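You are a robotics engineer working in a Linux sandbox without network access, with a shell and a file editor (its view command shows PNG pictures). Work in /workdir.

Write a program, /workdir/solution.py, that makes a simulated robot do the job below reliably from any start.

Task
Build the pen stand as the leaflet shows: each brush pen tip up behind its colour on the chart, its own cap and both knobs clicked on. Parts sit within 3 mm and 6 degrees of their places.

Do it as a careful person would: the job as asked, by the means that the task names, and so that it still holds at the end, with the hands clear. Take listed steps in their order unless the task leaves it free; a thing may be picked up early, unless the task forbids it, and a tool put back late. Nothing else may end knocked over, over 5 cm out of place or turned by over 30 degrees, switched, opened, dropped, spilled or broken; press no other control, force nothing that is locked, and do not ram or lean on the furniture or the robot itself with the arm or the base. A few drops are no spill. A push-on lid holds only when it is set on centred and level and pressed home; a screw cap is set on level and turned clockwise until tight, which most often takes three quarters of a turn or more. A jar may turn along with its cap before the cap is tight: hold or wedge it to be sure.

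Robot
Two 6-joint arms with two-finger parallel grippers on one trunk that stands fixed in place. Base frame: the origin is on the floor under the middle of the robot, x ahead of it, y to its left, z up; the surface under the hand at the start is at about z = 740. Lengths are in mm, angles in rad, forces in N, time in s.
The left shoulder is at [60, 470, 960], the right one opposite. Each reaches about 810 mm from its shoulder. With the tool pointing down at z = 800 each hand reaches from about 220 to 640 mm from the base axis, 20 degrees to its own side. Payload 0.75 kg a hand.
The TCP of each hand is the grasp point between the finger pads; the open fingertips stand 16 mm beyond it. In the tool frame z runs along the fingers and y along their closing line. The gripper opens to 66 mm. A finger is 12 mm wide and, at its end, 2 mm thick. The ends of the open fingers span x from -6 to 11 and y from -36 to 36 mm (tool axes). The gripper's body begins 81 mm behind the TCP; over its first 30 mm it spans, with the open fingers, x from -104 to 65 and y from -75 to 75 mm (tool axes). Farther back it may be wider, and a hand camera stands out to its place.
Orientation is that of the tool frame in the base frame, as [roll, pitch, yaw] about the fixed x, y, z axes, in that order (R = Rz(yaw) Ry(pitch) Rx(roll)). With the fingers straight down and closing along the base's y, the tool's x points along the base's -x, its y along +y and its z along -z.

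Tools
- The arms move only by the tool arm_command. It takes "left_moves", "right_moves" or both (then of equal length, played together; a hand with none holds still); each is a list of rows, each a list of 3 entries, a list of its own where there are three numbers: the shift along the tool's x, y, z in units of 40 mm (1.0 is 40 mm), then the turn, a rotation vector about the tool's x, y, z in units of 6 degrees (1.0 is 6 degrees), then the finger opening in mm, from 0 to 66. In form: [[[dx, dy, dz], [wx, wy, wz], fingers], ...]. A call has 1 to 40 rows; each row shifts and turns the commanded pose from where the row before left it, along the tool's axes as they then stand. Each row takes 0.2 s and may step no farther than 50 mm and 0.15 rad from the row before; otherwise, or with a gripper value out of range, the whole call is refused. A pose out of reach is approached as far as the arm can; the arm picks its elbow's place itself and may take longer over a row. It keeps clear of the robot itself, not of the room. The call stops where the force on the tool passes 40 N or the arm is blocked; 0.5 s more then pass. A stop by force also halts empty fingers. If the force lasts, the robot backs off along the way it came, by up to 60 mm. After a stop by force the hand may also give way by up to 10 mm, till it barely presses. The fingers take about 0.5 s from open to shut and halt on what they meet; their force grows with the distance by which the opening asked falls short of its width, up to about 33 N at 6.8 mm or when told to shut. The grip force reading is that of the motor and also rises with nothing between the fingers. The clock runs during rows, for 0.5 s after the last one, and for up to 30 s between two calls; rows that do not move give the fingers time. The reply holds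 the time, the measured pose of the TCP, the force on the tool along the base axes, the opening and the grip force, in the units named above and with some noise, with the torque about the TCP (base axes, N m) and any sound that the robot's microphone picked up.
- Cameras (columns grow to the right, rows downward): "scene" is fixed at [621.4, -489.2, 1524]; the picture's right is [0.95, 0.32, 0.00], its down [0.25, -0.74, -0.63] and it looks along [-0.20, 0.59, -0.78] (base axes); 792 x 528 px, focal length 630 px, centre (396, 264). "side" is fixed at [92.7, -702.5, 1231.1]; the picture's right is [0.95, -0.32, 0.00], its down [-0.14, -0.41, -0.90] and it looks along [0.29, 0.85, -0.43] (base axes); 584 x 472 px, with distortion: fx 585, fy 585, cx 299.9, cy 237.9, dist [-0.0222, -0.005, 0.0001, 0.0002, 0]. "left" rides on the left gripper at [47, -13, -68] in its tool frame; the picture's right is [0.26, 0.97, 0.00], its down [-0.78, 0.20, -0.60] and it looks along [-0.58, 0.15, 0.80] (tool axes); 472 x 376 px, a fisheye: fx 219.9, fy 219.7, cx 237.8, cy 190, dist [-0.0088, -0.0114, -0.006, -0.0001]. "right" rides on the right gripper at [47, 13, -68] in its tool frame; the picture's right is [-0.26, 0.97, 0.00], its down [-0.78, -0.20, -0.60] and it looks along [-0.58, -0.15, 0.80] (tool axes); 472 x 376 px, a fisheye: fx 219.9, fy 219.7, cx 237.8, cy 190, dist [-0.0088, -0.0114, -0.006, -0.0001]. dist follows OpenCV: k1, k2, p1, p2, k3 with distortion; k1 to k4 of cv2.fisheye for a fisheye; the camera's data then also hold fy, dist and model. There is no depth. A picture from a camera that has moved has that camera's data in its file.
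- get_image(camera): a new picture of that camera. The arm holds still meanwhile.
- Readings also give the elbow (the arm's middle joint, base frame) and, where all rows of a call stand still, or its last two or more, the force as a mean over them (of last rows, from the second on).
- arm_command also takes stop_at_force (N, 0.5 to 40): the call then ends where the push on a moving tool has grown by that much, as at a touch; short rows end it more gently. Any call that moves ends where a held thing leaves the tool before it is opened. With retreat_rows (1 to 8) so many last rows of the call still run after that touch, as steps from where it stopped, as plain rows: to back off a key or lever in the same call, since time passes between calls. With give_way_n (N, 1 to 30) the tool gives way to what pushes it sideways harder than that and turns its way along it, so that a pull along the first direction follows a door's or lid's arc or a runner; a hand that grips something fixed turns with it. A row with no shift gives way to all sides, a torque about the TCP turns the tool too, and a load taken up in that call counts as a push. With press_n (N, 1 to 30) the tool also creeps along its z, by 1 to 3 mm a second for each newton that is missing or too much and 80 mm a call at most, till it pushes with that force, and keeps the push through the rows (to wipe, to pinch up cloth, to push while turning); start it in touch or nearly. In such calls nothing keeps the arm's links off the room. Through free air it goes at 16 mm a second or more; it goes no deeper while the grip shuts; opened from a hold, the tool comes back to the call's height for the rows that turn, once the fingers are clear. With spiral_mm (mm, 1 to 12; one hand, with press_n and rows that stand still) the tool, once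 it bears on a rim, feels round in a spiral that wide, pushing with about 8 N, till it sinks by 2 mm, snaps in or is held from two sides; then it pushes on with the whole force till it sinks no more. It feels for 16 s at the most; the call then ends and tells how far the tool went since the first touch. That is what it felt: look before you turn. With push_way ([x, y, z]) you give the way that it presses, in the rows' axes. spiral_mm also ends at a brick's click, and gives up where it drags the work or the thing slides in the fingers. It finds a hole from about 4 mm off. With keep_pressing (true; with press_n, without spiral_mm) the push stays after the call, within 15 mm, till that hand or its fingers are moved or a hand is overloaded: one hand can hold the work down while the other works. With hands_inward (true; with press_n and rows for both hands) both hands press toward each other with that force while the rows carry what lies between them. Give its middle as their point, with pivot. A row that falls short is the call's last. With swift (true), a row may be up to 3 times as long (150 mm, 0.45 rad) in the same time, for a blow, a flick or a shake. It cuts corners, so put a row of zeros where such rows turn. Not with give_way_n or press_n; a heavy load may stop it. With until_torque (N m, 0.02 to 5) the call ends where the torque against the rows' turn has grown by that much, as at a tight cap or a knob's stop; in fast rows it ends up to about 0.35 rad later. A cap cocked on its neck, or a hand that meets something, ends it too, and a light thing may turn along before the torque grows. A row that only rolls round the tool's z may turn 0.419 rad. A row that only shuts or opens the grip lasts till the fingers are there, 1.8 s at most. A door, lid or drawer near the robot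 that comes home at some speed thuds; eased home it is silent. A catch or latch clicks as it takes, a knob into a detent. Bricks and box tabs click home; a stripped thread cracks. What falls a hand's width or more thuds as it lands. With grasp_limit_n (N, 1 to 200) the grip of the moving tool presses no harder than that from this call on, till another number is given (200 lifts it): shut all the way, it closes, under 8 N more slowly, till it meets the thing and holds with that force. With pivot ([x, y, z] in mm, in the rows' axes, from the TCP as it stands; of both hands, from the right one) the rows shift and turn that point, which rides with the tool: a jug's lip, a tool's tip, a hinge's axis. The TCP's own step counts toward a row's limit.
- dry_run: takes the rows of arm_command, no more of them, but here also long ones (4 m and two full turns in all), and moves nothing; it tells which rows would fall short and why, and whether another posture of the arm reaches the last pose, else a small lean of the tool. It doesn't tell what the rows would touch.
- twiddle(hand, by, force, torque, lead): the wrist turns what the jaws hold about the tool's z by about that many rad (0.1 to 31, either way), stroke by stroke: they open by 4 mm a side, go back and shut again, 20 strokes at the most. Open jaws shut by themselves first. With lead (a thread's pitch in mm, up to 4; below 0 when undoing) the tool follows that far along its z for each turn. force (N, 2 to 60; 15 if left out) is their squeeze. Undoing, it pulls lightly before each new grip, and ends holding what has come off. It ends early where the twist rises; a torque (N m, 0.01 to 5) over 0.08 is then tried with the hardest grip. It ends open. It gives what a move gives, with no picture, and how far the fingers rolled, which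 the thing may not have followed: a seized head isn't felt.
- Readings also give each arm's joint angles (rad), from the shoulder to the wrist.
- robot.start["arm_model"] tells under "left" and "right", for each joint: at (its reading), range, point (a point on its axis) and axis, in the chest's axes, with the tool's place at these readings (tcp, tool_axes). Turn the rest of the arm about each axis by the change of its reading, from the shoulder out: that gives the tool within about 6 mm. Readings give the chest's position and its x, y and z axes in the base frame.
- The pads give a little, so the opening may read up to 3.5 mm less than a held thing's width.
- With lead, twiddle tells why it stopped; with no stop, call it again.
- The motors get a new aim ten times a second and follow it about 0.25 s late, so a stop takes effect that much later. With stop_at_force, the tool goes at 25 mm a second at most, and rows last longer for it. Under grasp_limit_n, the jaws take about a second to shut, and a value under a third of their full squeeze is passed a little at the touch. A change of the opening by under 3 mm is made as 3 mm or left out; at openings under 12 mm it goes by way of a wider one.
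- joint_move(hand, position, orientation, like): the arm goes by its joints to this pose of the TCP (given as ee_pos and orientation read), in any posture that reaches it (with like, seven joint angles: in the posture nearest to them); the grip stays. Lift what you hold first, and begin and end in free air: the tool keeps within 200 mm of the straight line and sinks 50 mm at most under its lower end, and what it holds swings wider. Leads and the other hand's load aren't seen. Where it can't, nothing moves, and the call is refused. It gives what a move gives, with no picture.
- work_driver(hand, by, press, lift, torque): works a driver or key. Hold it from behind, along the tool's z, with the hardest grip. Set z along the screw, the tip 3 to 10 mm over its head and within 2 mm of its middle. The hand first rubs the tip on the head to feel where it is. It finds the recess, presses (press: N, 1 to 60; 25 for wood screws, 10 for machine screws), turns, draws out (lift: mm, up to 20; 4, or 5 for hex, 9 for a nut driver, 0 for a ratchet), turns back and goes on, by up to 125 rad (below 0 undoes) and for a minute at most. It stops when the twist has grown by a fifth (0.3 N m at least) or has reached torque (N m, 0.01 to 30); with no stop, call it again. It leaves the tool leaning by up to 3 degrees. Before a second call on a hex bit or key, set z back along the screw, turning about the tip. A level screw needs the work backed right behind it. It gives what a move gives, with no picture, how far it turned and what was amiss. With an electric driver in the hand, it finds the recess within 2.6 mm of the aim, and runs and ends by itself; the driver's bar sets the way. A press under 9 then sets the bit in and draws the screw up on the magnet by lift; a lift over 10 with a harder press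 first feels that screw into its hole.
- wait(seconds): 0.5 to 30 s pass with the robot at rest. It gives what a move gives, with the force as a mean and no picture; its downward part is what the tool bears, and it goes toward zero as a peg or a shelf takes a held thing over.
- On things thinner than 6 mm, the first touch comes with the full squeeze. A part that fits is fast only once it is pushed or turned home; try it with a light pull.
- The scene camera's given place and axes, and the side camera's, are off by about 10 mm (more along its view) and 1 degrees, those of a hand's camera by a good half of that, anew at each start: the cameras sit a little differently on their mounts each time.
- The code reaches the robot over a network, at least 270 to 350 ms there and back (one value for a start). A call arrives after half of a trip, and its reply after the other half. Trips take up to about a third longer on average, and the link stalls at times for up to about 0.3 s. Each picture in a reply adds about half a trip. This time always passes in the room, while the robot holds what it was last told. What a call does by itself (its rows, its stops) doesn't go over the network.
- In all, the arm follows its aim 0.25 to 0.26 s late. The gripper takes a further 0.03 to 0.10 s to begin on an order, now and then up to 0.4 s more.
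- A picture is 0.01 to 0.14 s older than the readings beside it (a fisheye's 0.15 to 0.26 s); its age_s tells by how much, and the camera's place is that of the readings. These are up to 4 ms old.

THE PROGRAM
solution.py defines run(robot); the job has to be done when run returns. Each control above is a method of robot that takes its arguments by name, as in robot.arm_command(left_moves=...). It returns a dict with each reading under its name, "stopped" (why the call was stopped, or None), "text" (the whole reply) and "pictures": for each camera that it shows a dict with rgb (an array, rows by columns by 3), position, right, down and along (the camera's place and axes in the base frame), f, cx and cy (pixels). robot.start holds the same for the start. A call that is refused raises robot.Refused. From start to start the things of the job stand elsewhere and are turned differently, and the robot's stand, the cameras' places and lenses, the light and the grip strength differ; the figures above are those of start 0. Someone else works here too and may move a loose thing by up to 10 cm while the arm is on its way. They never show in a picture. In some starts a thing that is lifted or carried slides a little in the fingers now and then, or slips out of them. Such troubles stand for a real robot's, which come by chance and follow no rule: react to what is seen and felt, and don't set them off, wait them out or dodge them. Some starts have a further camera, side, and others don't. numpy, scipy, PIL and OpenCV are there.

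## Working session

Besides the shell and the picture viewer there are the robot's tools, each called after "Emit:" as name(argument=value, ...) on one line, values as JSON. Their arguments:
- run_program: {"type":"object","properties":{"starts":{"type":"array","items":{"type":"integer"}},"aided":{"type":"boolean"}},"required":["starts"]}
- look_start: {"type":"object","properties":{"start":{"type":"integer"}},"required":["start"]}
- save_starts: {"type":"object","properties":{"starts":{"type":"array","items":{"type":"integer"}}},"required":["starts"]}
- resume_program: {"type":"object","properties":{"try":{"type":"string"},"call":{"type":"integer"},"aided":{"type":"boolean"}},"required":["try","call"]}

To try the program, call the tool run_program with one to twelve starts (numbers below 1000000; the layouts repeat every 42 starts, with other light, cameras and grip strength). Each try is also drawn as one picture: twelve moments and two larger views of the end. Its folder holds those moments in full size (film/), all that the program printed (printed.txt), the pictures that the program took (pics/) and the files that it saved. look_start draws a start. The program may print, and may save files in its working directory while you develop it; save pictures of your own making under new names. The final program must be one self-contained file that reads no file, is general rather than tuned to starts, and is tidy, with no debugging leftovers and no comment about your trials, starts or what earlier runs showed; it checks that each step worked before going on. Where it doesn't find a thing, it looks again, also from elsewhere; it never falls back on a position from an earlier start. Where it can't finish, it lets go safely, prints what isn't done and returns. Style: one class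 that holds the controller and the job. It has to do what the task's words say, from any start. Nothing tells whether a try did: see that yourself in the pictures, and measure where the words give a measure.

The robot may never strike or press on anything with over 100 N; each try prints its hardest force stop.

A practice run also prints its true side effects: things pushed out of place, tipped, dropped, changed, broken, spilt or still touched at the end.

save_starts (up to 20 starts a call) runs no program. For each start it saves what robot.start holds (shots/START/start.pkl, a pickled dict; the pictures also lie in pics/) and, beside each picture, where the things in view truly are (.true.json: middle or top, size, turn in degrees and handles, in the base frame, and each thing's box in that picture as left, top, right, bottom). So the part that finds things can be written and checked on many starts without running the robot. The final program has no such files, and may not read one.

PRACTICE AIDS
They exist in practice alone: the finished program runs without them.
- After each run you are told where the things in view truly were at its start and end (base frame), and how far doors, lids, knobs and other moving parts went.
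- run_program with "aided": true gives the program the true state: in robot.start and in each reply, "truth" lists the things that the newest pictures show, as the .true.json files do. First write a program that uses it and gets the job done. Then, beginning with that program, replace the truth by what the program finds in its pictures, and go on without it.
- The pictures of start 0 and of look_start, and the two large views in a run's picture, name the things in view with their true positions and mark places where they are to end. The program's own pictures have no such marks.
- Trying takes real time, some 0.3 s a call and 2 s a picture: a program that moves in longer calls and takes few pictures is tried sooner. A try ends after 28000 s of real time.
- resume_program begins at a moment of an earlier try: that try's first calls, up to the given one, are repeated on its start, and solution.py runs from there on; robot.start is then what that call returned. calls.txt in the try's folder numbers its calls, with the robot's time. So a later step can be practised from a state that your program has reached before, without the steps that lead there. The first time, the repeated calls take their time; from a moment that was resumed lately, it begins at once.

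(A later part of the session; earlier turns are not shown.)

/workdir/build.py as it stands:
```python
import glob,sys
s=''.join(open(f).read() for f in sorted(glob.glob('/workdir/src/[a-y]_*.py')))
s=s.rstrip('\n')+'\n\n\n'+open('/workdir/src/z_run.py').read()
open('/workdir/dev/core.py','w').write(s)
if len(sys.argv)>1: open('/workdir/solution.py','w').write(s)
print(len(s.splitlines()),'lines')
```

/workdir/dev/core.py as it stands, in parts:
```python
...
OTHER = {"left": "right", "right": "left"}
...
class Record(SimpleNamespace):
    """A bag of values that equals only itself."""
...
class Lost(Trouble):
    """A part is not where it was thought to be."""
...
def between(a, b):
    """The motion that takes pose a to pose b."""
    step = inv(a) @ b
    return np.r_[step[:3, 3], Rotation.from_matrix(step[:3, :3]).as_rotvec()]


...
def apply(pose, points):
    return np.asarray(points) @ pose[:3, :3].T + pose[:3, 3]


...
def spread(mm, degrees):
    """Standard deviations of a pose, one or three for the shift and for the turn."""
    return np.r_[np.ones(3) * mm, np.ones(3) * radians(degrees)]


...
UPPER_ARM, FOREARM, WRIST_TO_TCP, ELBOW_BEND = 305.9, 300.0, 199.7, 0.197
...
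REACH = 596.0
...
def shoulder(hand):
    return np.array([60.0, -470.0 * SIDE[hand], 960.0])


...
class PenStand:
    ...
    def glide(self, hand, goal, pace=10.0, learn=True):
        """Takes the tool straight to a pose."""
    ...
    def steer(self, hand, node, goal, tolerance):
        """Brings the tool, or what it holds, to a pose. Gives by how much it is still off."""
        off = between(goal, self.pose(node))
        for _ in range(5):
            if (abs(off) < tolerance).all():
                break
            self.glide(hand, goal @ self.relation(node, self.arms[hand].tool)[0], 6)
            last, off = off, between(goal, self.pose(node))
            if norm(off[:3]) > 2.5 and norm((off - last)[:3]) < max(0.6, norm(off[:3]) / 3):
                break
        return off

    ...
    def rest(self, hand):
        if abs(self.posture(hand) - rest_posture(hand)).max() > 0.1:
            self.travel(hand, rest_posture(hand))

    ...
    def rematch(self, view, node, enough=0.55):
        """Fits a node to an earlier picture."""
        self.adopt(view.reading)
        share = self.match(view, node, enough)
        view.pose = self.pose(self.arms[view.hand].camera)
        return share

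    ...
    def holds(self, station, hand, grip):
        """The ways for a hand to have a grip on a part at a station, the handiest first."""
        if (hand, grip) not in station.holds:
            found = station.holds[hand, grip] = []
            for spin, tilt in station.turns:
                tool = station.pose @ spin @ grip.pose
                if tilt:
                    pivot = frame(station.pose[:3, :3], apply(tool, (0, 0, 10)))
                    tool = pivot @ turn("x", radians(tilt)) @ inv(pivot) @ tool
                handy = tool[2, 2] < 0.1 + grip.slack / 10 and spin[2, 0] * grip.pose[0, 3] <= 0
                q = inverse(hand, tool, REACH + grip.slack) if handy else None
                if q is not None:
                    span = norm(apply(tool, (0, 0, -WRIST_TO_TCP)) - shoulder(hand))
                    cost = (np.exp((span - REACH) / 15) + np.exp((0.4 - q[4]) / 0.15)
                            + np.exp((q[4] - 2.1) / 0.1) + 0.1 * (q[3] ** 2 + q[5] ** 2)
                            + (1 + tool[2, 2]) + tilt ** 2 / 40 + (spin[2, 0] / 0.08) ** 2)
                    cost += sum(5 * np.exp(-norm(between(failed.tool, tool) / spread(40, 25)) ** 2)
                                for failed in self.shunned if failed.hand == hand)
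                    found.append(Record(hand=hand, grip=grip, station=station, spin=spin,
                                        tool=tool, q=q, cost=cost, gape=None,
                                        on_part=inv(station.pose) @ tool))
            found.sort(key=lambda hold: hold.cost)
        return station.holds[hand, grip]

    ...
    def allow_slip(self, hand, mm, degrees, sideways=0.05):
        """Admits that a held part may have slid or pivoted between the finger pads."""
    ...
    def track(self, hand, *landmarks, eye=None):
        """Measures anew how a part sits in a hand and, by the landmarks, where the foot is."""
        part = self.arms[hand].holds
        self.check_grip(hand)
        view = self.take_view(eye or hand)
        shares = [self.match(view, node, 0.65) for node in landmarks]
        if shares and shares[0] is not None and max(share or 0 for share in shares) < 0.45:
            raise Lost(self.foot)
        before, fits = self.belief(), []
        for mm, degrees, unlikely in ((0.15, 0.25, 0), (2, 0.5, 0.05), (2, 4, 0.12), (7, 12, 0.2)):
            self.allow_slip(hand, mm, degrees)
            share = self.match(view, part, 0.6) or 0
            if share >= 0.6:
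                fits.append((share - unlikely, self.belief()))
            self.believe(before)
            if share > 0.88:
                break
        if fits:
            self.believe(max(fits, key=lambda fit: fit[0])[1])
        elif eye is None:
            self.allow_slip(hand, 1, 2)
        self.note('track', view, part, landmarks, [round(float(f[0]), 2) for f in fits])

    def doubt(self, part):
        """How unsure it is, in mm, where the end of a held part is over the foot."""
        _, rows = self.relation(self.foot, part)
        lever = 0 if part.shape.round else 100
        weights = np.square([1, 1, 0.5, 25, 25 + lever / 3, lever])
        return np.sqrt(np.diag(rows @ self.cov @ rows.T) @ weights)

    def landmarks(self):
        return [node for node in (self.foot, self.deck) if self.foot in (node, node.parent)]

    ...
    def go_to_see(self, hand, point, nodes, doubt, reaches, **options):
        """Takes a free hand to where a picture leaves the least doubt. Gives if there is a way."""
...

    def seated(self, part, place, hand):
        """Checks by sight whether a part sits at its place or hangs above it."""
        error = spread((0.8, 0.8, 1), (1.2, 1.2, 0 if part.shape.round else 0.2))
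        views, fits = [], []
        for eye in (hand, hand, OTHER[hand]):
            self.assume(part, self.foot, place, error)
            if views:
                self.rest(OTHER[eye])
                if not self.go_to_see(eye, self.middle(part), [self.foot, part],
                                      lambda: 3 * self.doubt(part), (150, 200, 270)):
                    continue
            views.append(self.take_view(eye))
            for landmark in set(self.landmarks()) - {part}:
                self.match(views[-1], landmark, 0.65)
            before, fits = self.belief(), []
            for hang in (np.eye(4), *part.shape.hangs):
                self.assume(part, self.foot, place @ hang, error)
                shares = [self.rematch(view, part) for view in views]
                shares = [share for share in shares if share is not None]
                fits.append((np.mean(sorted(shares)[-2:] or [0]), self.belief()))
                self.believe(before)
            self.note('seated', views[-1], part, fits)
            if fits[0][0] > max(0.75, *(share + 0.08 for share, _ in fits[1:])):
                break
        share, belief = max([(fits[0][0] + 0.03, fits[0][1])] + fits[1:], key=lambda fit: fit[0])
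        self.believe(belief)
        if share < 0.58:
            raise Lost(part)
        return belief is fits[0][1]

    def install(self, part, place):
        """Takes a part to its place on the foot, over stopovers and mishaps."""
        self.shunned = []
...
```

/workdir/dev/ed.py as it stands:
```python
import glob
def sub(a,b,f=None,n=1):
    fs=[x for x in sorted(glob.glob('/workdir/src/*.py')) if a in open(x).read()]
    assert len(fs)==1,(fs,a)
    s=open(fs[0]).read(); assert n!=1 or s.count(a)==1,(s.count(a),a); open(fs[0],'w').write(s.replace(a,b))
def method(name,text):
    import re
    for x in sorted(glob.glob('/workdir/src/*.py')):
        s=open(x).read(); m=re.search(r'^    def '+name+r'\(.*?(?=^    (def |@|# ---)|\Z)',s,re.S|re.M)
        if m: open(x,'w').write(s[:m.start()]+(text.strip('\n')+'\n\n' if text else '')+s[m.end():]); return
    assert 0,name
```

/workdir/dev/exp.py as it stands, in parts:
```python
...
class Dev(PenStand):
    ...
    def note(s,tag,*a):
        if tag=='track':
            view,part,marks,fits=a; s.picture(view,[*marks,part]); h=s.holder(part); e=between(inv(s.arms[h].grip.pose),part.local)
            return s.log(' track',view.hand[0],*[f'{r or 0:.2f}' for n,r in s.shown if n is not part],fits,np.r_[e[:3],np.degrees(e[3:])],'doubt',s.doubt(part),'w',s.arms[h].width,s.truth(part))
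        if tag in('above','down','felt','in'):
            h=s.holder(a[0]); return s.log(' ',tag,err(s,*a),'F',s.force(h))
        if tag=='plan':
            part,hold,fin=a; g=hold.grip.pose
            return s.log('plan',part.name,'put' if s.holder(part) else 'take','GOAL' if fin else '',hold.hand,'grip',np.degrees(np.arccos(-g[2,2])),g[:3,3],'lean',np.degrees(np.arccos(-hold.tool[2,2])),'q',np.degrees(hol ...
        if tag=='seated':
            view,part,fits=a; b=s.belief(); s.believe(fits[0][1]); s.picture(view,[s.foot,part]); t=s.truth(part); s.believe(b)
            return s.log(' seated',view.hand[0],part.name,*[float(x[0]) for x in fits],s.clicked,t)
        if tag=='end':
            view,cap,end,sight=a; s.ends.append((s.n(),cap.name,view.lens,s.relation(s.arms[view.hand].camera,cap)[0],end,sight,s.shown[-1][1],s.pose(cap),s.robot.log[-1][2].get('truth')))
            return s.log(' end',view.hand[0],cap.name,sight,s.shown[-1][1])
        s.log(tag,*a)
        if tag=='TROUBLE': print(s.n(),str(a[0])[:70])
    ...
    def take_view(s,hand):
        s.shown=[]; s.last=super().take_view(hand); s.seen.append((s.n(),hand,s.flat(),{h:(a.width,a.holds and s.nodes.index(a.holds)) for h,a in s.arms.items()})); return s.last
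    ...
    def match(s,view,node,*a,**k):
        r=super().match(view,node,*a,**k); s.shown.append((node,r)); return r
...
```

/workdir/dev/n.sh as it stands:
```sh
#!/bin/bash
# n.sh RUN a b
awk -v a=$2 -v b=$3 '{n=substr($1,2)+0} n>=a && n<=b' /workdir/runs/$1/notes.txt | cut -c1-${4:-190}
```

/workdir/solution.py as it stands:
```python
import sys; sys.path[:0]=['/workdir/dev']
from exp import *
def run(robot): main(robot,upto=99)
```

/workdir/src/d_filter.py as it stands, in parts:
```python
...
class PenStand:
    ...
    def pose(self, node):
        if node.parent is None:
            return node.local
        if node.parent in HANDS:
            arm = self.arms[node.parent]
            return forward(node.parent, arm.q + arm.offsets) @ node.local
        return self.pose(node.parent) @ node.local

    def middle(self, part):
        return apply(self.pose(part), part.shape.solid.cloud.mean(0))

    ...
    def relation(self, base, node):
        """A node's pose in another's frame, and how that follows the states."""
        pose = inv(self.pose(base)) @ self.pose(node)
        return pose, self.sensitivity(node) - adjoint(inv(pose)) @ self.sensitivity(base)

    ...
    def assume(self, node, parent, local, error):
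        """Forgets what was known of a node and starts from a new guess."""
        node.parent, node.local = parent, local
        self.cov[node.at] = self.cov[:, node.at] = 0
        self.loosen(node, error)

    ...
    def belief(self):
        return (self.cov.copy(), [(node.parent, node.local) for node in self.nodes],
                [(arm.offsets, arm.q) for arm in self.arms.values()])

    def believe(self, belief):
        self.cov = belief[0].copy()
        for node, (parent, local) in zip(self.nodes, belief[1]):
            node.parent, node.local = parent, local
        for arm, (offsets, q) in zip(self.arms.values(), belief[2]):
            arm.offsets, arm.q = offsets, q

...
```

```bash
cd /workdir && python3 - <<'E'
import sys; sys.path[:0]=['dev']
from ed import *
sub('''                    span = norm(apply(tool, (0, 0, -WRIST_TO_TCP)) - shoulder(hand))
                    cost = (np.exp((span - REACH) / 15) + np.exp((0.4 - q[4]) / 0.15)''','''                    # The straighter the elbow, the less steady the aim.
                    cost = (0.09 / np.sin((q[2] - ELBOW_BEND) / 2) ** 2 + np.exp((0.4 - q[4]) / 0.15)''')
sub('''        for _ in range(5):
            if (abs(off) < tolerance).all():
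                break
            self.glide(hand, goal @ self.relation(node, self.arms[hand].tool)[0], 6)
            last, off = off, between(goal, self.pose(node))
            if norm(off[:3]) > 2.5 and norm((off - last)[:3]) < max(0.6, norm(off[:3]) / 3):
                break
        return off''','''        stalls = 0
        for _ in range(7):
            if (abs(off) < tolerance).all() or stalls > 6:
                break
            self.glide(hand, goal @ self.relation(node, self.arms[hand].tool)[0], 6)
            last, off = off, between(goal, self.pose(node))
            stalls += norm(off[:3]) * (norm((off - last)[:3]) < max(0.6, norm(off[:3]) / 3))
        return off''')
sub('''            self.allow_slip(hand, mm, degrees)
            share = self.match(view, part, 0.6) or 0
            if share >= 0.6:''','''            self.allow_slip(hand, mm, degrees)
            # The chart shows edge-on to its own hand's camera, and is easily mistaken there.
            enough = 0.85 if part is self.chart and eye is None else 0.6 + unlikely
            share = self.match(view, part, enough) or 0
            if share >= enough:''')
method('seated','''
    def seated(self, part, place, hand):
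        """Checks by sight whether a part sits at its place or hangs above it."""
        error = spread((0.8, 0.8, 1), (1.2, 1.2, 0 if part.shape.round else 0.2))
        views, fits = [], []
        for eye in (hand, hand, OTHER[hand]):
            self.assume(part, self.foot, place, error)
            if views:
                self.rest(OTHER[eye])
                if not self.go_to_see(eye, self.middle(part), [self.foot, part],
                                      lambda: 3 * self.doubt(part), (150, 200, 270)):
                    continue
            views.append(self.take_view(eye))
            for landmark in set(self.landmarks()) - {part}:
                self.match(views[-1], landmark, 0.65)
            before, fits = self.belief(), []
            for hang in (np.eye(4), *part.shape.hangs):
                self.assume(part, self.foot, place @ hang, error)
                shares = [self.rematch(view, part) for view in views]
                shares = [share for share in shares if share is not None] or [0]
                fits.append(Record(mean=np.mean(shares), best=max(shares), belief=self.belief()))
                self.believe(before)
            fits[0].mean += 0.3 if self.clicked and part.shape.snap else 0.03
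            self.note('seated', views[-1], part, fits)
            if fits[0].best > 0.7 and all(fits[0].mean > fit.mean + 0.1 for fit in fits[1:]):
                break
        likeliest = max(fits, key=lambda fit: fit.mean)
        self.believe(likeliest.belief)
        if likeliest.best < 0.6:
            raise Lost(part)
        return likeliest is fits[0]
''')
s=open('dev/exp.py').read()
s=s.replace("s.believe(fits[0][1]); s.picture","s.believe(fits[0].belief); s.picture").replace("*[float(x[0]) for x in fits],s.clicked","*[float(x.mean) for x in fits],s.clicked")
open('dev/exp.py','w').write(s)
E
python3 build.py; cat > dev/sum.sh <<'E'
#!/bin/bash
for d in /workdir/runs/$1_*; do echo "== $(basename $d) done $(grep -c '=== done' $d/notes.txt) felt $(grep -c felt $d/notes.txt) push $(grep -c '] push' $d/notes.txt)"; grep -E "TROU|found| find|odds|TEXT" $d/notes.txt | grep -v -E "heard: (snap|click)'\]|first touch" | cut -c1-${2:-130} | head -${3:-14}; done
E
chmod +x dev/sum.sh; dev/sum.sh 026
```

```text
2010 lines
== 026_start28 done 20 felt 8 push 1
[56] found orange cap 1.07
[528] TROUBLE the left hand does not get to the red cap
[566] odds 2.50
== 026_start3 done 19 felt 1 push 0
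[56] found orange pen 0.99 pink pen 1.05
[259] TROUBLE the chart slid in the fingers
[274] TROUBLE the chart is not where it should be
[280]  find chart 3 0.00
[318]  find chart 21 0.00
[318]  find chart 21 0.00
[629] odds 1.49
```

Emit:
run_program(starts=[3,4,15,9,35,0,19,24], aided=true)

```text
start 3: the program ran to its end; ended at 2777 s after 1120 calls; force stops 1, the hardest at 54 N; side effects: brush pen green is still touched; picture: runs/027_start3/film.png
truly, at the start (base frame, mm): pen stand foot middle [506.0, 37.0, 752.0], turned 88.0 degrees; pillar middle [407.0, -459.0, 776.0], turned 147.0 degrees; pillar middle [480.0, -313.0, 776.0], turned 28.0 degrees; pen deck middle [416.0, -286.0, 756.0], turned -82.0 degrees; colour chart middle [601.0, 168.0, 765.0], turned -85.0 degrees; red brush pen middle [357.0, 60.0, 759.0], turned -90.0 degrees; orange brush pen middle [357.0, 168.0, 759.0], turned -90.0 degrees; yellow brush pen middle [357.0, -13.0, 759.0], turned -90.0 degrees; green brush pen middle [357.0, 132.0, 759.0], turned -90.0 degrees; blue brush pen middle [357.0, 203.0, 759.0], turned -90.0 degrees; purple brush pen middle [357.0, 23.0, 759.0], turned -90.0 degrees; pink brush pen middle [357.0, 95.0, 759.0], turned -90.0 degrees; pillar knob middle [533.0, -327.0, 765.0], turned -60.0 degrees; pillar knob middle [563.0, -379.0, 765.0], turned -60.0 degrees; red brush pen cap middle [318.0, -230.0, 768.0], turned -84.0 degrees; orange brush pen cap middle [331.0, -349.0, 768.0], turned -84.0 degrees
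truly, at the end (base frame, mm): pen stand foot middle [505.0, -48.0, 752.0], turned 92.0 degrees; pillar middle [462.0, -517.0, 779.0], turned 168.0 degrees; pillar middle [434.0, 130.0, 749.0], turned 34.0 degrees; pen deck middle [489.0, -107.0, 768.0], turned -90.0 degrees; colour chart middle [531.0, -61.0, 777.0], turned 92.0 degrees; red brush pen middle [612.0, -42.0, 747.0], turned -74.0 degrees; orange brush pen middle [435.0, -120.0, 747.0], turned 32.0 degrees; yellow brush pen middle [369.0, -104.0, 747.0], turned -140.0 degrees; green brush pen middle [329.0, 332.0, 990.0], turned -87.0 degrees; blue brush pen middle [357.0, 208.0, 759.0], turned -90.0 degrees; purple brush pen middle [343.0, 27.0, 759.0], turned -90.0 degrees; pink brush pen middle [356.0, 100.0, 759.0], turned -90.0 degrees; pillar knob middle [559.0, 59.0, 749.0], turned -91.0 degrees; pillar knob middle [546.0, -250.0, 749.0], turned -57.0 degrees; red brush pen cap middle [316.0, -241.0, 768.0], turned -83.0 degrees; orange brush pen cap middle [330.0, -360.0, 768.0], turned -83.0 degrees
250 the knob is not where it should be
Trouble: no grip takes the knob to its place.
Trouble: no grip takes the knob to its place.
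346 the left arm is held back
350 the left arm is held back
354 the left arm is held back
358 the left arm is held back
362 the left arm is held back
366 the left arm is held back
370 the left arm is held back
374 the left arm is held back
Trouble: no grip takes the chart to its place.
485 the red pen does not go in
542 the red pen is not where it should be
557 the red pen is not where it should be
569 the red pen is not where it should be
580 the red pen is not where it should be
Trouble: no grip takes the red pen to its place.
708 the orange pen does not go in
730 the right hand does not get to the orange pen
819 the orange pen does not go in
824 the foot is not where it should be
Trouble: the foot is not to be seen.
928 the yellow pen does not go in
934 the right arm is held back
938 the right arm is held back
1015 the yellow pen is not where it should be
1028 the yellow pen is not where it should be
1041 the right hand does not get to the yellow pen
1063 the foot is not where it should be
Trouble: the foot is not to be seen.
1100 the foot is not where it should be
Trouble: the foot is not to be seen.
Trouble: the foot is not to be seen.
Not in place: knob, red pen, orange pen, yellow pen, green pen, blue pen, purple pen, pink pen, red cap, orange cap, yellow cap, green cap, blue cap, purple cap, pink cap
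calls 1120 real 4347 robot 3746 cpu 516 MB 619

start 4: the program ran to its end; ended at 2170 s after 999 calls; force stops 1, the hardest at 54 N; side effects: none; picture: runs/027_start4/film.png
truly, at the start (base frame, mm): pen stand foot middle [469.0, -38.0, 752.0], turned -86.0 degrees; pillar middle [249.0, -345.0, 776.0], turned -110.0 degrees; pillar middle [397.0, -320.0, 776.0], turned -118.0 degrees; pen deck middle [354.0, -135.0, 756.0], turned -93.0 degrees; colour chart middle [574.0, 144.0, 765.0], turned -90.0 degrees; red brush pen middle [324.0, 131.0, 759.0], turned -80.0 degrees; orange brush pen middle [305.0, 237.0, 759.0], turned -80.0 degrees; yellow brush pen middle [337.0, 59.0, 759.0], turned -80.0 degrees; green brush pen middle [311.0, 202.0, 759.0], turned -80.0 degrees; blue brush pen middle [299.0, 272.0, 759.0], turned -80.0 degrees; purple brush pen middle [331.0, 94.0, 759.0], turned -80.0 degrees; pink brush pen middle [318.0, 165.0, 759.0], turned -80.0 degrees; pillar knob middle [452.0, -249.0, 765.0], turned -88.0 degrees; pillar knob middle [454.0, -309.0, 765.0], turned -88.0 degrees; red brush pen cap middle [268.0, -92.0, 768.0], turned -90.0 degrees; orange brush pen cap middle [254.0, -205.0, 758.0], turned 40.0 degrees
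truly, at the end (base frame, mm): pen stand foot middle [469.0, -38.0, 752.0], turned -86.0 degrees; pillar middle [486.0, -167.0, 787.0], turned 15.0 degrees; pillar middle [468.0, 92.0, 787.0], turned 16.0 degrees; pen deck middle [477.0, -37.0, 808.0], turned -86.0 degrees; colour chart middle [443.0, -40.0, 770.0], turned -86.0 degrees; red brush pen middle [470.0, 58.0, 818.0], turned -97.0 degrees; orange brush pen middle [472.0, 26.0, 818.0], turned -75.0 degrees; yellow brush pen middle [170.0, 156.0, 53.0], turned 132.0 degrees; green brush pen middle [478.0, -38.0, 818.0], turned -7.0 degrees; blue brush pen middle [480.0, -69.0, 818.0], turned 39.0 degrees; purple brush pen middle [482.0, -101.0, 818.0], turned -50.0 degrees; pink brush pen middle [484.0, -133.0, 818.0], turned -51.0 degrees; pillar knob middle [468.0, 92.0, 821.0], turned -144.0 degrees; pillar knob middle [486.0, -167.0, 821.0], turned -80.0 degrees; red brush pen cap middle [470.0, 58.0, 878.0], turned -26.0 degrees; orange brush pen cap middle [472.0, 26.0, 878.0], turned -145.0 degrees
337 the foot is not where it should be
Trouble: the foot is not to be seen.
362 no free way for the left hand
363 no free way for the left hand
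364 no free way for the left hand
365 no free way for the left hand
366 no free way for the left hand
368 no free way for the left hand
370 no free way for the left hand
371 no free way for the left hand
372 no free way for the left hand
Trouble: no grip takes the yellow pen to its place.
374 no free way for the left hand
376 the left hand was stopped in row 9 (left hand): the force on the tool 
382 the green pen is not where it should be
399 no free way for the left hand
400 no free way for the left hand
401 no free way for the left hand
402 no free way for the left hand
406 the left arm is held back
Trouble: no grip takes the green pen to its place.
411 the blue pen is not where it should be
419 no free way for the left hand
427 no free way for the left hand
428 no free way for the left hand
429 no free way for the left hand
430 no free way for the left hand
434 the left arm is held back
Trouble: no grip takes the blue pen to its place.
439 no free way for the left hand
442 the purple pen is not where it should be
504 the pink pen is not where it should be
565 the orange pen is not where it should be
Trouble: the yellow pen is not to be seen.
648 the green pen is not where it should be
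662 the right hand does not get to the green pen
837 the yellow cap is not where it should be
Trouble: no grip takes the yellow cap to its place.
Trouble: no grip takes the yellow cap to its place.
Not in place: yellow pen, yellow cap
calls 999 real 3264 robot 2693 cpu 480 MB 666

start 15: the program ran to its end; ended at 1436 s after 765 calls; force stops 0; side effects: none; picture: runs/027_start15/film.png
truly, at the start (base frame, mm): pen stand foot middle [571.0, 70.0, 752.0], turned -91.0 degrees; pillar middle [644.0, 46.0, 776.0], turned -107.0 degrees; pillar middle [737.0, -143.0, 776.0], turned -90.0 degrees; pen deck middle [447.0, -19.0, 756.0], turned -97.0 degrees; colour chart middle [655.0, 303.0, 765.0], turned -88.0 degrees; red brush pen middle [431.0, 258.0, 759.0], turned -97.0 degrees; orange brush pen middle [444.0, 365.0, 759.0], turned -97.0 degrees; yellow brush pen middle [421.0, 185.0, 759.0], turned -97.0 degrees; green brush pen middle [440.0, 329.0, 759.0], turned -97.0 degrees; blue brush pen middle [449.0, 400.0, 759.0], turned -97.0 degrees; purple brush pen middle [426.0, 221.0, 759.0], turned -97.0 degrees; pink brush pen middle [435.0, 292.0, 759.0], turned -97.0 degrees; pillar knob middle [573.0, -191.0, 765.0], turned -78.0 degrees; pillar knob middle [586.0, -250.0, 765.0], turned -78.0 degrees; red brush pen cap middle [342.0, -101.0, 758.0], turned 164.0 degrees; orange brush pen cap middle [361.0, -225.0, 768.0], turned -88.0 degrees
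truly, at the end (base frame, mm): pen stand foot middle [571.0, 70.0, 752.0], turned -91.0 degrees; pillar middle [582.0, 199.0, 787.0], turned -140.0 degrees; pillar middle [576.0, -60.0, 787.0], turned -102.0 degrees; pen deck middle [579.0, 70.0, 808.0], turned -91.0 degrees; colour chart middle [545.0, 70.0, 770.0], turned -91.0 degrees; red brush pen middle [581.0, 165.0, 818.0], turned -170.0 degrees; orange brush pen middle [581.0, 133.0, 818.0], turned -84.0 degrees; yellow brush pen middle [579.0, 101.0, 818.0], turned -61.0 degrees; green brush pen middle [578.0, 69.0, 818.0], turned -96.0 degrees; blue brush pen middle [578.0, 37.0, 818.0], turned -83.0 degrees; purple brush pen middle [577.0, 5.0, 818.0], turned -86.0 degrees; pink brush pen middle [577.0, -26.0, 818.0], turned -103.0 degrees; pillar knob middle [582.0, 199.0, 821.0], turned -35.0 degrees; pillar knob middle [576.0, -60.0, 821.0], turned -23.0 degrees; red brush pen cap middle [581.0, 165.0, 878.0], turned 87.0 degrees; orange brush pen cap middle [581.0, 133.0, 878.0], turned -85.0 degrees
539 the left hand was stopped in row 4 (left hand): the held thing left th
582 the yellow cap is not where it should be
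The pen stand is built.
calls 765 real 1958 robot 1712 cpu 167 MB 383

start 9: the program ran to its end; ended at 1583 s after 759 calls; force stops 4, the hardest at 48 N; side effects: kit label tipped; kit label was pushed out of place; picture: runs/027_start9/film.png
truly, at the start (base frame, mm): pen stand foot middle [513.0, -28.0, 752.0], turned -86.0 degrees; pillar middle [651.0, 16.0, 776.0], turned 105.0 degrees; pillar middle [539.0, -440.0, 749.0], turned 154.0 degrees; pen deck middle [407.0, -211.0, 756.0], turned -97.0 degrees; colour chart middle [622.0, 164.0, 765.0], turned -101.0 degrees; red brush pen middle [374.0, 139.0, 759.0], turned -96.0 degrees; orange brush pen middle [386.0, 247.0, 759.0], turned -96.0 degrees; yellow brush pen middle [367.0, 67.0, 759.0], turned -96.0 degrees; green brush pen middle [382.0, 211.0, 759.0], turned -96.0 degrees; blue brush pen middle [389.0, 282.0, 759.0], turned -96.0 degrees; purple brush pen middle [371.0, 103.0, 759.0], turned -96.0 degrees; pink brush pen middle [378.0, 174.0, 759.0], turned -96.0 degrees; pillar knob middle [526.0, -280.0, 765.0], turned -118.0 degrees; pillar knob middle [498.0, -333.0, 765.0], turned -118.0 degrees; red brush pen cap middle [304.0, -160.0, 768.0], turned -95.0 degrees; orange brush pen cap middle [276.0, -271.0, 758.0], turned -77.0 degrees
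truly, at the end (base frame, mm): pen stand foot middle [513.0, -28.0, 752.0], turned -86.0 degrees; pillar middle [511.0, 102.0, 787.0], turned 38.0 degrees; pillar middle [531.0, -157.0, 787.0], turned -51.0 degrees; pen deck middle [521.0, -28.0, 808.0], turned 94.0 degrees; colour chart middle [487.0, -30.0, 770.0], turned -86.0 degrees; red brush pen middle [514.0, 68.0, 818.0], turned 179.0 degrees; orange brush pen middle [517.0, 36.0, 818.0], turned -92.0 degrees; yellow brush pen middle [518.0, 5.0, 818.0], turned -91.0 degrees; green brush pen middle [522.0, -27.0, 818.0], turned -108.0 degrees; blue brush pen middle [523.0, -59.0, 818.0], turned -113.0 degrees; purple brush pen middle [526.0, -92.0, 819.0], turned -130.0 degrees; pink brush pen middle [529.0, -124.0, 818.0], turned -7.0 degrees; pillar knob middle [511.0, 102.0, 821.0], turned -157.0 degrees; pillar knob middle [531.0, -157.0, 821.0], turned -89.0 degrees; red brush pen cap middle [514.0, 68.0, 878.0], turned -60.0 degrees; orange brush pen cap middle [517.0, 36.0, 878.0], turned -160.0 degrees
98 the right arm is held back
101 the right arm is held back
110 the right hand was stopped in row 5 (right hand): the force on the too
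114 the right arm is held back
119 the right hand was stopped in row 5 (right hand): the force on the too
123 the right arm is held back
124 the right hand was stopped in row 3 (right hand): the force on the too
129 the right hand was stopped in row 6 (right hand): the force on the too
144 the right arm is held back
The pen stand is built.
calls 759 real 2114 robot 1835 cpu 212 MB 437

start 35: the program ran to its end; ended at 1574 s after 784 calls; force stops 0; side effects: none; picture: runs/027_start35/film.png
truly, at the start (base frame, mm): pen stand foot middle [561.0, -52.0, 752.0], turned -94.0 degrees; pillar middle [500.0, -382.0, 776.0], turned 158.0 degrees; pillar middle [511.0, -236.0, 776.0], turned -172.0 degrees; pen deck middle [441.0, -197.0, 756.0], turned -91.0 degrees; colour chart middle [648.0, 102.0, 765.0], turned -93.0 degrees; red brush pen middle [384.0, 74.0, 759.0], turned -95.0 degrees; orange brush pen middle [393.0, 182.0, 759.0], turned -95.0 degrees; yellow brush pen middle [378.0, 1.0, 759.0], turned -95.0 degrees; green brush pen middle [390.0, 146.0, 759.0], turned -95.0 degrees; blue brush pen middle [396.0, 217.0, 759.0], turned -95.0 degrees; purple brush pen middle [381.0, 37.0, 759.0], turned -95.0 degrees; pink brush pen middle [387.0, 109.0, 759.0], turned -95.0 degrees; pillar knob middle [563.0, -342.0, 765.0], turned -83.0 degrees; pillar knob middle [570.0, -401.0, 765.0], turned -83.0 degrees; red brush pen cap middle [356.0, -199.0, 768.0], turned -84.0 degrees; orange brush pen cap middle [317.0, -325.0, 748.0], turned -2.0 degrees
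truly, at the end (base frame, mm): pen stand foot middle [560.0, -52.0, 752.0], turned -94.0 degrees; pillar middle [560.0, -182.0, 787.0], turned -124.0 degrees; pillar middle [577.0, 78.0, 787.0], turned -60.0 degrees; pen deck middle [568.0, -52.0, 808.0], turned -94.0 degrees; colour chart middle [535.0, -49.0, 770.0], turned -94.0 degrees; red brush pen middle [575.0, 43.0, 818.0], turned -81.0 degrees; orange brush pen middle [572.0, 12.0, 818.0], turned -105.0 degrees; yellow brush pen middle [571.0, -20.0, 818.0], turned -83.0 degrees; green brush pen middle [568.0, -52.0, 818.0], turned -129.0 degrees; blue brush pen middle [566.0, -84.0, 818.0], turned -105.0 degrees; purple brush pen middle [565.0, -116.0, 818.0], turned -105.0 degrees; pink brush pen middle [563.0, -147.0, 818.0], turned -14.0 degrees; pillar knob middle [577.0, 78.0, 821.0], turned -61.0 degrees; pillar knob middle [560.0, -182.0, 821.0], turned -88.0 degrees; red brush pen cap middle [575.0, 43.0, 878.0], turned 172.0 degrees; orange brush pen cap middle [572.0, 12.0, 878.0], turned -28.0 degrees
The pen stand is built.
calls 784 real 2215 robot 1992 cpu 139 MB 399

start 0: the program ran to its end; ended at 1391 s after 722 calls; force stops 0; side effects: none; picture: runs/027_start0/film.png
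truly, at the start (base frame, mm): pen stand foot middle [468.0, 84.0, 752.0], turned -91.0 degrees; pillar middle [360.0, -270.0, 776.0], turned 94.0 degrees; pillar middle [529.0, -232.0, 776.0], turned -72.0 degrees; pen deck middle [371.0, -77.0, 756.0], turned -88.0 degrees; colour chart middle [559.0, 287.0, 765.0], turned -86.0 degrees; red brush pen middle [318.0, 236.0, 759.0], turned -78.0 degrees; orange brush pen middle [296.0, 342.0, 759.0], turned -78.0 degrees; yellow brush pen middle [332.0, 165.0, 759.0], turned -78.0 degrees; green brush pen middle [303.0, 307.0, 759.0], turned -78.0 degrees; blue brush pen middle [289.0, 377.0, 759.0], turned -78.0 degrees; purple brush pen middle [325.0, 200.0, 759.0], turned -78.0 degrees; pink brush pen middle [311.0, 271.0, 759.0], turned -78.0 degrees; pillar knob middle [530.0, -108.0, 765.0], turned -93.0 degrees; pillar knob middle [526.0, -168.0, 765.0], turned -93.0 degrees; red brush pen cap middle [272.0, -7.0, 768.0], turned -97.0 degrees; orange brush pen cap middle [272.0, -121.0, 758.0], turned 157.0 degrees
truly, at the end (base frame, mm): pen stand foot middle [468.0, 84.0, 752.0], turned -91.0 degrees; pillar middle [474.0, -47.0, 787.0], turned 10.0 degrees; pillar middle [477.0, 213.0, 787.0], turned 55.0 degrees; pen deck middle [476.0, 83.0, 808.0], turned -91.0 degrees; colour chart middle [442.0, 84.0, 770.0], turned -91.0 degrees; red brush pen middle [476.0, 179.0, 818.0], turned 177.0 degrees; orange brush pen middle [477.0, 147.0, 818.0], turned -72.0 degrees; yellow brush pen middle [477.0, 116.0, 818.0], turned -51.0 degrees; green brush pen middle [476.0, 84.0, 818.0], turned -88.0 degrees; blue brush pen middle [476.0, 51.0, 818.0], turned -63.0 degrees; purple brush pen middle [475.0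, 20.0, 818.0], turned -78.0 degrees; pink brush pen middle [475.0, -12.0, 818.0], turned -102.0 degrees; pillar knob middle [477.0, 213.0, 821.0], turned -30.0 degrees; pillar knob middle [474.0, -47.0, 821.0], turned -70.0 degrees; red brush pen cap middle [476.0, 179.0, 878.0], turned -21.0 degrees; orange brush pen cap middle [477.0, 147.0, 878.0], turned 47.0 degrees
218 the right hand was stopped in row 4 (right hand): the held thing left 
The pen stand is built.
calls 722 real 1965 robot 1734 cpu 162 MB 439

start 19: the program ran to its end; ended at 720 s after 335 calls; force stops 0; side effects: none; picture: runs/027_start19/film.png
truly, at the start (base frame, mm): pen stand foot middle [565.0, 100.0, 752.0], turned -89.0 degrees; pillar middle [517.0, -305.0, 776.0], turned -81.0 degrees; pillar middle [660.0, -302.0, 776.0], turned -94.0 degrees; pen deck middle [470.0, -129.0, 756.0], turned -85.0 degrees; colour chart middle [677.0, 214.0, 765.0], turned -91.0 degrees; red brush pen middle [412.0, 188.0, 759.0], turned -107.0 degrees; orange brush pen middle [443.0, 292.0, 759.0], turned -107.0 degrees; yellow brush pen middle [391.0, 118.0, 759.0], turned -107.0 degrees; green brush pen middle [433.0, 257.0, 759.0], turned -107.0 degrees; blue brush pen middle [454.0, 325.0, 759.0], turned -107.0 degrees; purple brush pen middle [401.0, 153.0, 759.0], turned -107.0 degrees; pink brush pen middle [422.0, 222.0, 759.0], turned -107.0 degrees; pillar knob middle [571.0, -143.0, 765.0], turned -78.0 degrees; pillar knob middle [584.0, -201.0, 765.0], turned -78.0 degrees; red brush pen cap middle [379.0, -85.0, 758.0], turned 162.0 degrees; orange brush pen cap middle [359.0, -204.0, 768.0], turned -91.0 degrees
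truly, at the end (base frame, mm): pen stand foot middle [573.0, 89.0, 752.0], turned -90.0 degrees; pillar middle [741.0, -49.0, 749.0], turned -173.0 degrees; pillar middle [640.0, 210.0, 764.0], turned -131.0 degrees; pen deck middle [477.0, -131.0, 756.0], turned -91.0 degrees; colour chart middle [678.0, 214.0, 765.0], turned -91.0 degrees; red brush pen middle [412.0, 188.0, 759.0], turned -107.0 degrees; orange brush pen middle [443.0, 292.0, 759.0], turned -107.0 degrees; yellow brush pen middle [391.0, 118.0, 759.0], turned -107.0 degrees; green brush pen middle [433.0, 257.0, 759.0], turned -107.0 degrees; blue brush pen middle [454.0, 325.0, 759.0], turned -107.0 degrees; purple brush pen middle [401.0, 153.0, 759.0], turned -107.0 degrees; pink brush pen middle [422.0, 222.0, 759.0], turned -107.0 degrees; pillar knob middle [571.0, -143.0, 765.0], turned -78.0 degrees; pillar knob middle [584.0, -201.0, 765.0], turned -78.0 degrees; red brush pen cap middle [379.0, -85.0, 758.0], turned 162.0 degrees; orange brush pen cap middle [359.0, -204.0, 768.0], turned -91.0 degrees
157 the pillar is not where it should be
209 the right arm is held back
216 the right hand does not get to the pillar
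224 the right hand does not get to the pillar
312 the pillar does not go in
Trouble: no grip takes the pillar to its place.
326 the pillar is not where it should be
Trouble: no grip takes the pillar to its place.
Not in place: pillar, deck, knob, knob, chart, red pen, orange pen, yellow pen, green pen, blue pen, purple pen, pink pen, red cap, orange cap, yellow cap, green cap, blue cap, purple cap, pink cap
calls 335 real 893 robot 752 cpu 72 MB 419

start 24: the program ran to its end; ended at 1648 s after 817 calls; force stops 0; side effects: none; picture: runs/027_start24/film.png
truly, at the start (base frame, mm): pen stand foot middle [561.0, 92.0, 752.0], turned -94.0 degrees; pillar middle [453.0, -312.0, 776.0], turned -96.0 degrees; pillar middle [640.0, 87.0, 776.0], turned -150.0 degrees; pen deck middle [462.0, -89.0, 756.0], turned -89.0 degrees; colour chart middle [662.0, 269.0, 765.0], turned -91.0 degrees; red brush pen middle [415.0, 176.0, 759.0], turned -100.0 degrees; orange brush pen middle [434.0, 282.0, 759.0], turned -100.0 degrees; yellow brush pen middle [401.0, 104.0, 759.0], turned -100.0 degrees; green brush pen middle [428.0, 247.0, 759.0], turned -100.0 degrees; blue brush pen middle [440.0, 317.0, 759.0], turned -100.0 degrees; purple brush pen middle [408.0, 140.0, 759.0], turned -100.0 degrees; pink brush pen middle [421.0, 210.0, 759.0], turned -100.0 degrees; pillar knob middle [596.0, -143.0, 765.0], turned -120.0 degrees; pillar knob middle [566.0, -195.0, 765.0], turned -120.0 degrees; red brush pen cap middle [381.0, -74.0, 768.0], turned -89.0 degrees; orange brush pen cap middle [383.0, -194.0, 768.0], turned -89.0 degrees
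truly, at the end (base frame, mm): pen stand foot middle [560.0, 93.0, 752.0], turned -94.0 degrees; pillar middle [559.0, -38.0, 787.0], turned -150.0 degrees; pillar middle [577.0, 222.0, 787.0], turned -175.0 degrees; pen deck middle [568.0, 92.0, 808.0], turned -94.0 degrees; colour chart middle [534.0, 95.0, 770.0], turned -94.0 degrees; red brush pen middle [575.0, 188.0, 818.0], turned -61.0 degrees; orange brush pen middle [573.0, 155.0, 818.0], turned -56.0 degrees; yellow brush pen middle [570.0, 123.0, 818.0], turned -66.0 degrees; green brush pen middle [568.0, 92.0, 818.0], turned -69.0 degrees; blue brush pen middle [566.0, 60.0, 818.0], turned -65.0 degrees; purple brush pen middle [564.0, 27.0, 818.0], turned -83.0 degrees; pink brush pen middle [561.0, -4.0, 818.0], turned -102.0 degrees; pillar knob middle [577.0, 222.0, 821.0], turned -106.0 degrees; pillar knob middle [559.0, -38.0, 821.0], turned -67.0 degrees; red brush pen cap middle [575.0, 188.0, 878.0], turned -48.0 degrees; orange brush pen cap middle [573.0, 155.0, 878.0], turned -4.0 degrees
136 the pillar does not go in
293 the chart is not where it should be
302 the chart is not where it should be
667 the green cap is not where it should be
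704 the blue cap is not where it should be
781 the pink cap is not where it should be
The pen stand is built.
calls 817 real 2268 robot 2013 cpu 172 MB 424
```

```bash
cd /workdir; dev/n.sh 027_start19 56 160 165
```

```text
[57] found pink cap 1.09
[57] plan pillar take  right grip 38.00 [-4.2 0.0 45.4] lean 38.18 q [26.0 53.0 67.0 -45.0 46.0 84.0] gape 16 cost 1.36
[59]  look r pillar 0.98 true [660, -302, 776] t0 est [652.0 -299.9 776.2]
[61]  look r pillar 0.96 true [660, -302, 776] t0 est [651.5 -299.8 776.4]
[66]  track r [0.78, 0.73, 0.68, 0.6] [-0.0 -0.1 0.7 0.1 0.3 -0.0] doubt 1.21 w 16.60 true [660, -301, 818] t0 est [650.6 -298.8 819.8]
[66] plan pillar put  right grip 38.29 [-4.4 0.2 44.7] lean 38.19 q [45.0 66.0 38.0 1.0 38.0 -2.0] gape 16 cost 2.42
[68]  track r 1.00 [0.9] [-0.1 -0.1 0.6 0.1 0.5 0.0] doubt 0.67 w 16.40 true [572, 37, 821] t0 est [563.0 39.8 822.2]
[70]  track r 0.99 [0.92] [-0.2 -0.0 0.6 0.2 0.7 0.0] doubt 0.62 w 16.40 true [574, 34, 806] t1 est [565.0 36.7 807.2]
[73]   above [0.1 -0.8 0.7 -0.4 -0.1 0.1] F [-7.0 -7.3 1.3]
[74]   down [-1.5 -0.8 7.7 -0.5 0.4 0.1] F [-0.1 -1.1 1.2]
[75]   down [-0.3 -0.1 3.2 0.0 0.2 -0.4] F [0.8 1.7 2.8]
[76]   down [-0.2 0.6 0.0 0.1 -0.0 0.0] F [-4.8 -5.0 3.3]
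[77]   down [0.3 1.2 0.0 0.3 -0.1 0.1] F [-7.4 -6.8 5.1]
[81] plan pillar take  left grip 27.00 [0.4 0.0 40.7] lean 27.09 q [40.0 59.0 49.0 2.0 45.0 -5.0] gape 16 cost 1.43
[84]  look l pillar 0.95 true [575, 39, 787] t0 est [565.8 40.8 788.7]
[86]  look l pillar 0.95 true [575, 39, 787] t0 est [565.7 40.8 789.0]
[90]  track l [0.91] [-1.0 0.2 -0.9 0.0 -0.1 0.0] doubt 1.84 w 16.60 true [575, 38, 816] t1 est [565.9 40.0 818.6]
[90] plan pillar put GOAL left grip 26.91 [1.5 -0.2 41.6] lean 26.82 q [32.0 42.0 83.0 -31.0 41.0 70.0] gape 16 cost 1.05
[92]  track l 1.00 [0.88, 0.83, 0.76, 0.68] [-0.9 0.2 -1.1 -0.0 0.0 0.0] doubt 0.57 w 16.60 true [571, 230, 825] t1 est [561.6 232.9 826.2]
[94]  track l 1.00 [0.82, 0.77, 0.7, 0.61] [-0.8 0.2 -1.1 -0.0 0.1 0.0] doubt 0.52 w 16.60 true [569, 230, 810] t1 est [560.0 232.4 810.9]
[98]   above [0.6 0.4 0.6 -0.0 -0.1 0.3] F [-1.3 1.0 -0.4]
[99]   down [1.3 0.6 13.5 0.2 -0.2 -0.0] F [1.1 -0.2 1.5]
[100]   down [2.2 0.4 12.7 0.1 -0.4 -0.2] F [-0.4 -0.1 7.0]
[101]    TEXT ['the left tool went since the first touch: [-1.8, -1.9, -2.7]']
[102]  track l 0.99 [0.85, 0.8, 0.71, 0.63] [2.4 0.3 1.0 -0.1 -4.2 0.0] doubt 0.70 w 16.60 true [569, 228, 799] t7 est [561.0 231.1 800.0]
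[102]   felt [3.4 -0.6 12.2 1.2 -4.4 0.5] F [-0.7 0.6 6.3]
[104]  track l 1.00 [0.85, 0.79, 0.71, 0.65] [2.9 0.3 1.2 0.0 -5.4 0.0] doubt 0.65 w 16.60 true [565, 219, 804] t7 est [556.1 222.5 805.2]
[111]   above [-0.9 1.7 -3.2 -0.0 0.2 -0.1] F [-1.2 1.3 1.3]
[112]   down [0.3 1.0 12.4 0.1 -0.1 -0.1] F [-7.2 4.5 6.5]
[113]    TEXT ['the left tool went since the first touch: [0.5, -1.1, -13.0]', 'stopped in row 2 (left hand): it sank and bears again, or is held from two sides; the
[114]  track l 0.93 [0.73, 0.68, 0.6] [2.2 0.4 1.3 0.1 -4.2 0.0] doubt 0.87 w 16.60 true [570, 230, 787] t0 est [561.2 232.4 787.4]
[114]   felt [0.2 -0.1 -0.5 -0.2 1.2 -0.3] F [-4.9 3.7 4.3]
[115]   down [1.4 0.6 -0.9 0.4 -0.3 0.2] F [-2.3 0.1 10.1]
[120]  seated l pillar 0.96 0.93 False true [570, 230, 787] t0 est [560.7 232.6 787.7]
[122]  seated l pillar 0.96 0.91 False true [570, 230, 787] t0 est [560.5 232.6 788.0]
[125]  seated r pillar 0.98 0.94 False true [570, 230, 787] t0 est [560.8 232.5 787.6]
[125] === done pillar 275
[125] plan pillar take  right grip 27.00 [0.4 0.0 40.7] lean 26.80 q [10.0 38.0 94.0 36.0 49.0 -105.0] gape 16 cost 1.11
[127]  look r pillar 0.94 true [517, -305, 776] t0 est [508.4 -303.0 776.1]
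[129]  look r pillar 0.96 true [517, -305, 776] t0 est [508.4 -303.1 776.1]
[137]  track r [0.88] [-0.2 -0.2 1.6 -0.3 0.6 0.0] doubt 1.56 w 16.60 true [514, -306, 819] t0 est [505.6 -303.0 819.9]
[137] plan pillar put GOAL right grip 27.63 [0.2 0.0 39.1] lean 27.52 q [40.0 62.0 44.0 4.0 47.0 -8.0] gape 16 cost 1.68
[139]  track r 1.00 [0.91] [-0.2 -0.2 1.6 -0.3 0.8 -0.0] doubt 0.62 w 16.60 true [575, -27, 821] t1 est [566.4 -24.3 822.1]
[141]  track r 1.00 [0.93] [-0.4 -0.2 1.6 -0.2 1.1 -0.0] doubt 0.58 w 16.60 true [575, -30, 805] t0 est [566.4 -27.4 806.0]
[141]   above [-0.7 -0.2 2.0 -0.4 0.6 0.2] F [-1.2 0.0 2.3]
[142]   down [1.7 0.6 14.9 0.0 -0.1 -0.3] F [8.5 7.0 -2.4]
[143]   down [1.6 0.6 13.2 0.1 -0.1 -0.3] F [7.1 6.0 -1.5]
[144]   down [1.0 0.8 12.0 0.1 -0.2 0.1] F [3.3 3.7 3.3]
[145]    TEXT ['the right tool went since the first touch: [0.3, -0.1, -12.3]', 'stopped in row 2 (right hand): it sank and bears again, or is held from two sides; t
[146]  track r 1.00 [0.94] [-1.5 -0.2 2.0 -0.2 2.5 -0.0] doubt 0.95 w 16.60 true [577, -29, 787] t2 est [567.8 -26.8 788.2]
[146]   felt [0.8 0.6 0.2 -0.1 0.4 -0.0] F [0.0 -0.1 4.4]
[147]   down [0.8 0.6 -0.3 0.4 -0.3 -0.2] F [1.9 2.5 6.4]
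[152]  seated r pillar 0.36 0.39 False true [592, -11, 787] t0 est [569.2 -26.3 788.1]
[154]  seated r pillar 0.46 0.47 False true [596, -24, 789] t1 est [569.2 -26.3 788.1]
[157]  seated l pillar 0.35 0.37 False true [598, -54, 773] t90 est [574.3 -27.1 789.2]
[157] TROUBLE the pillar is not where it should be
```

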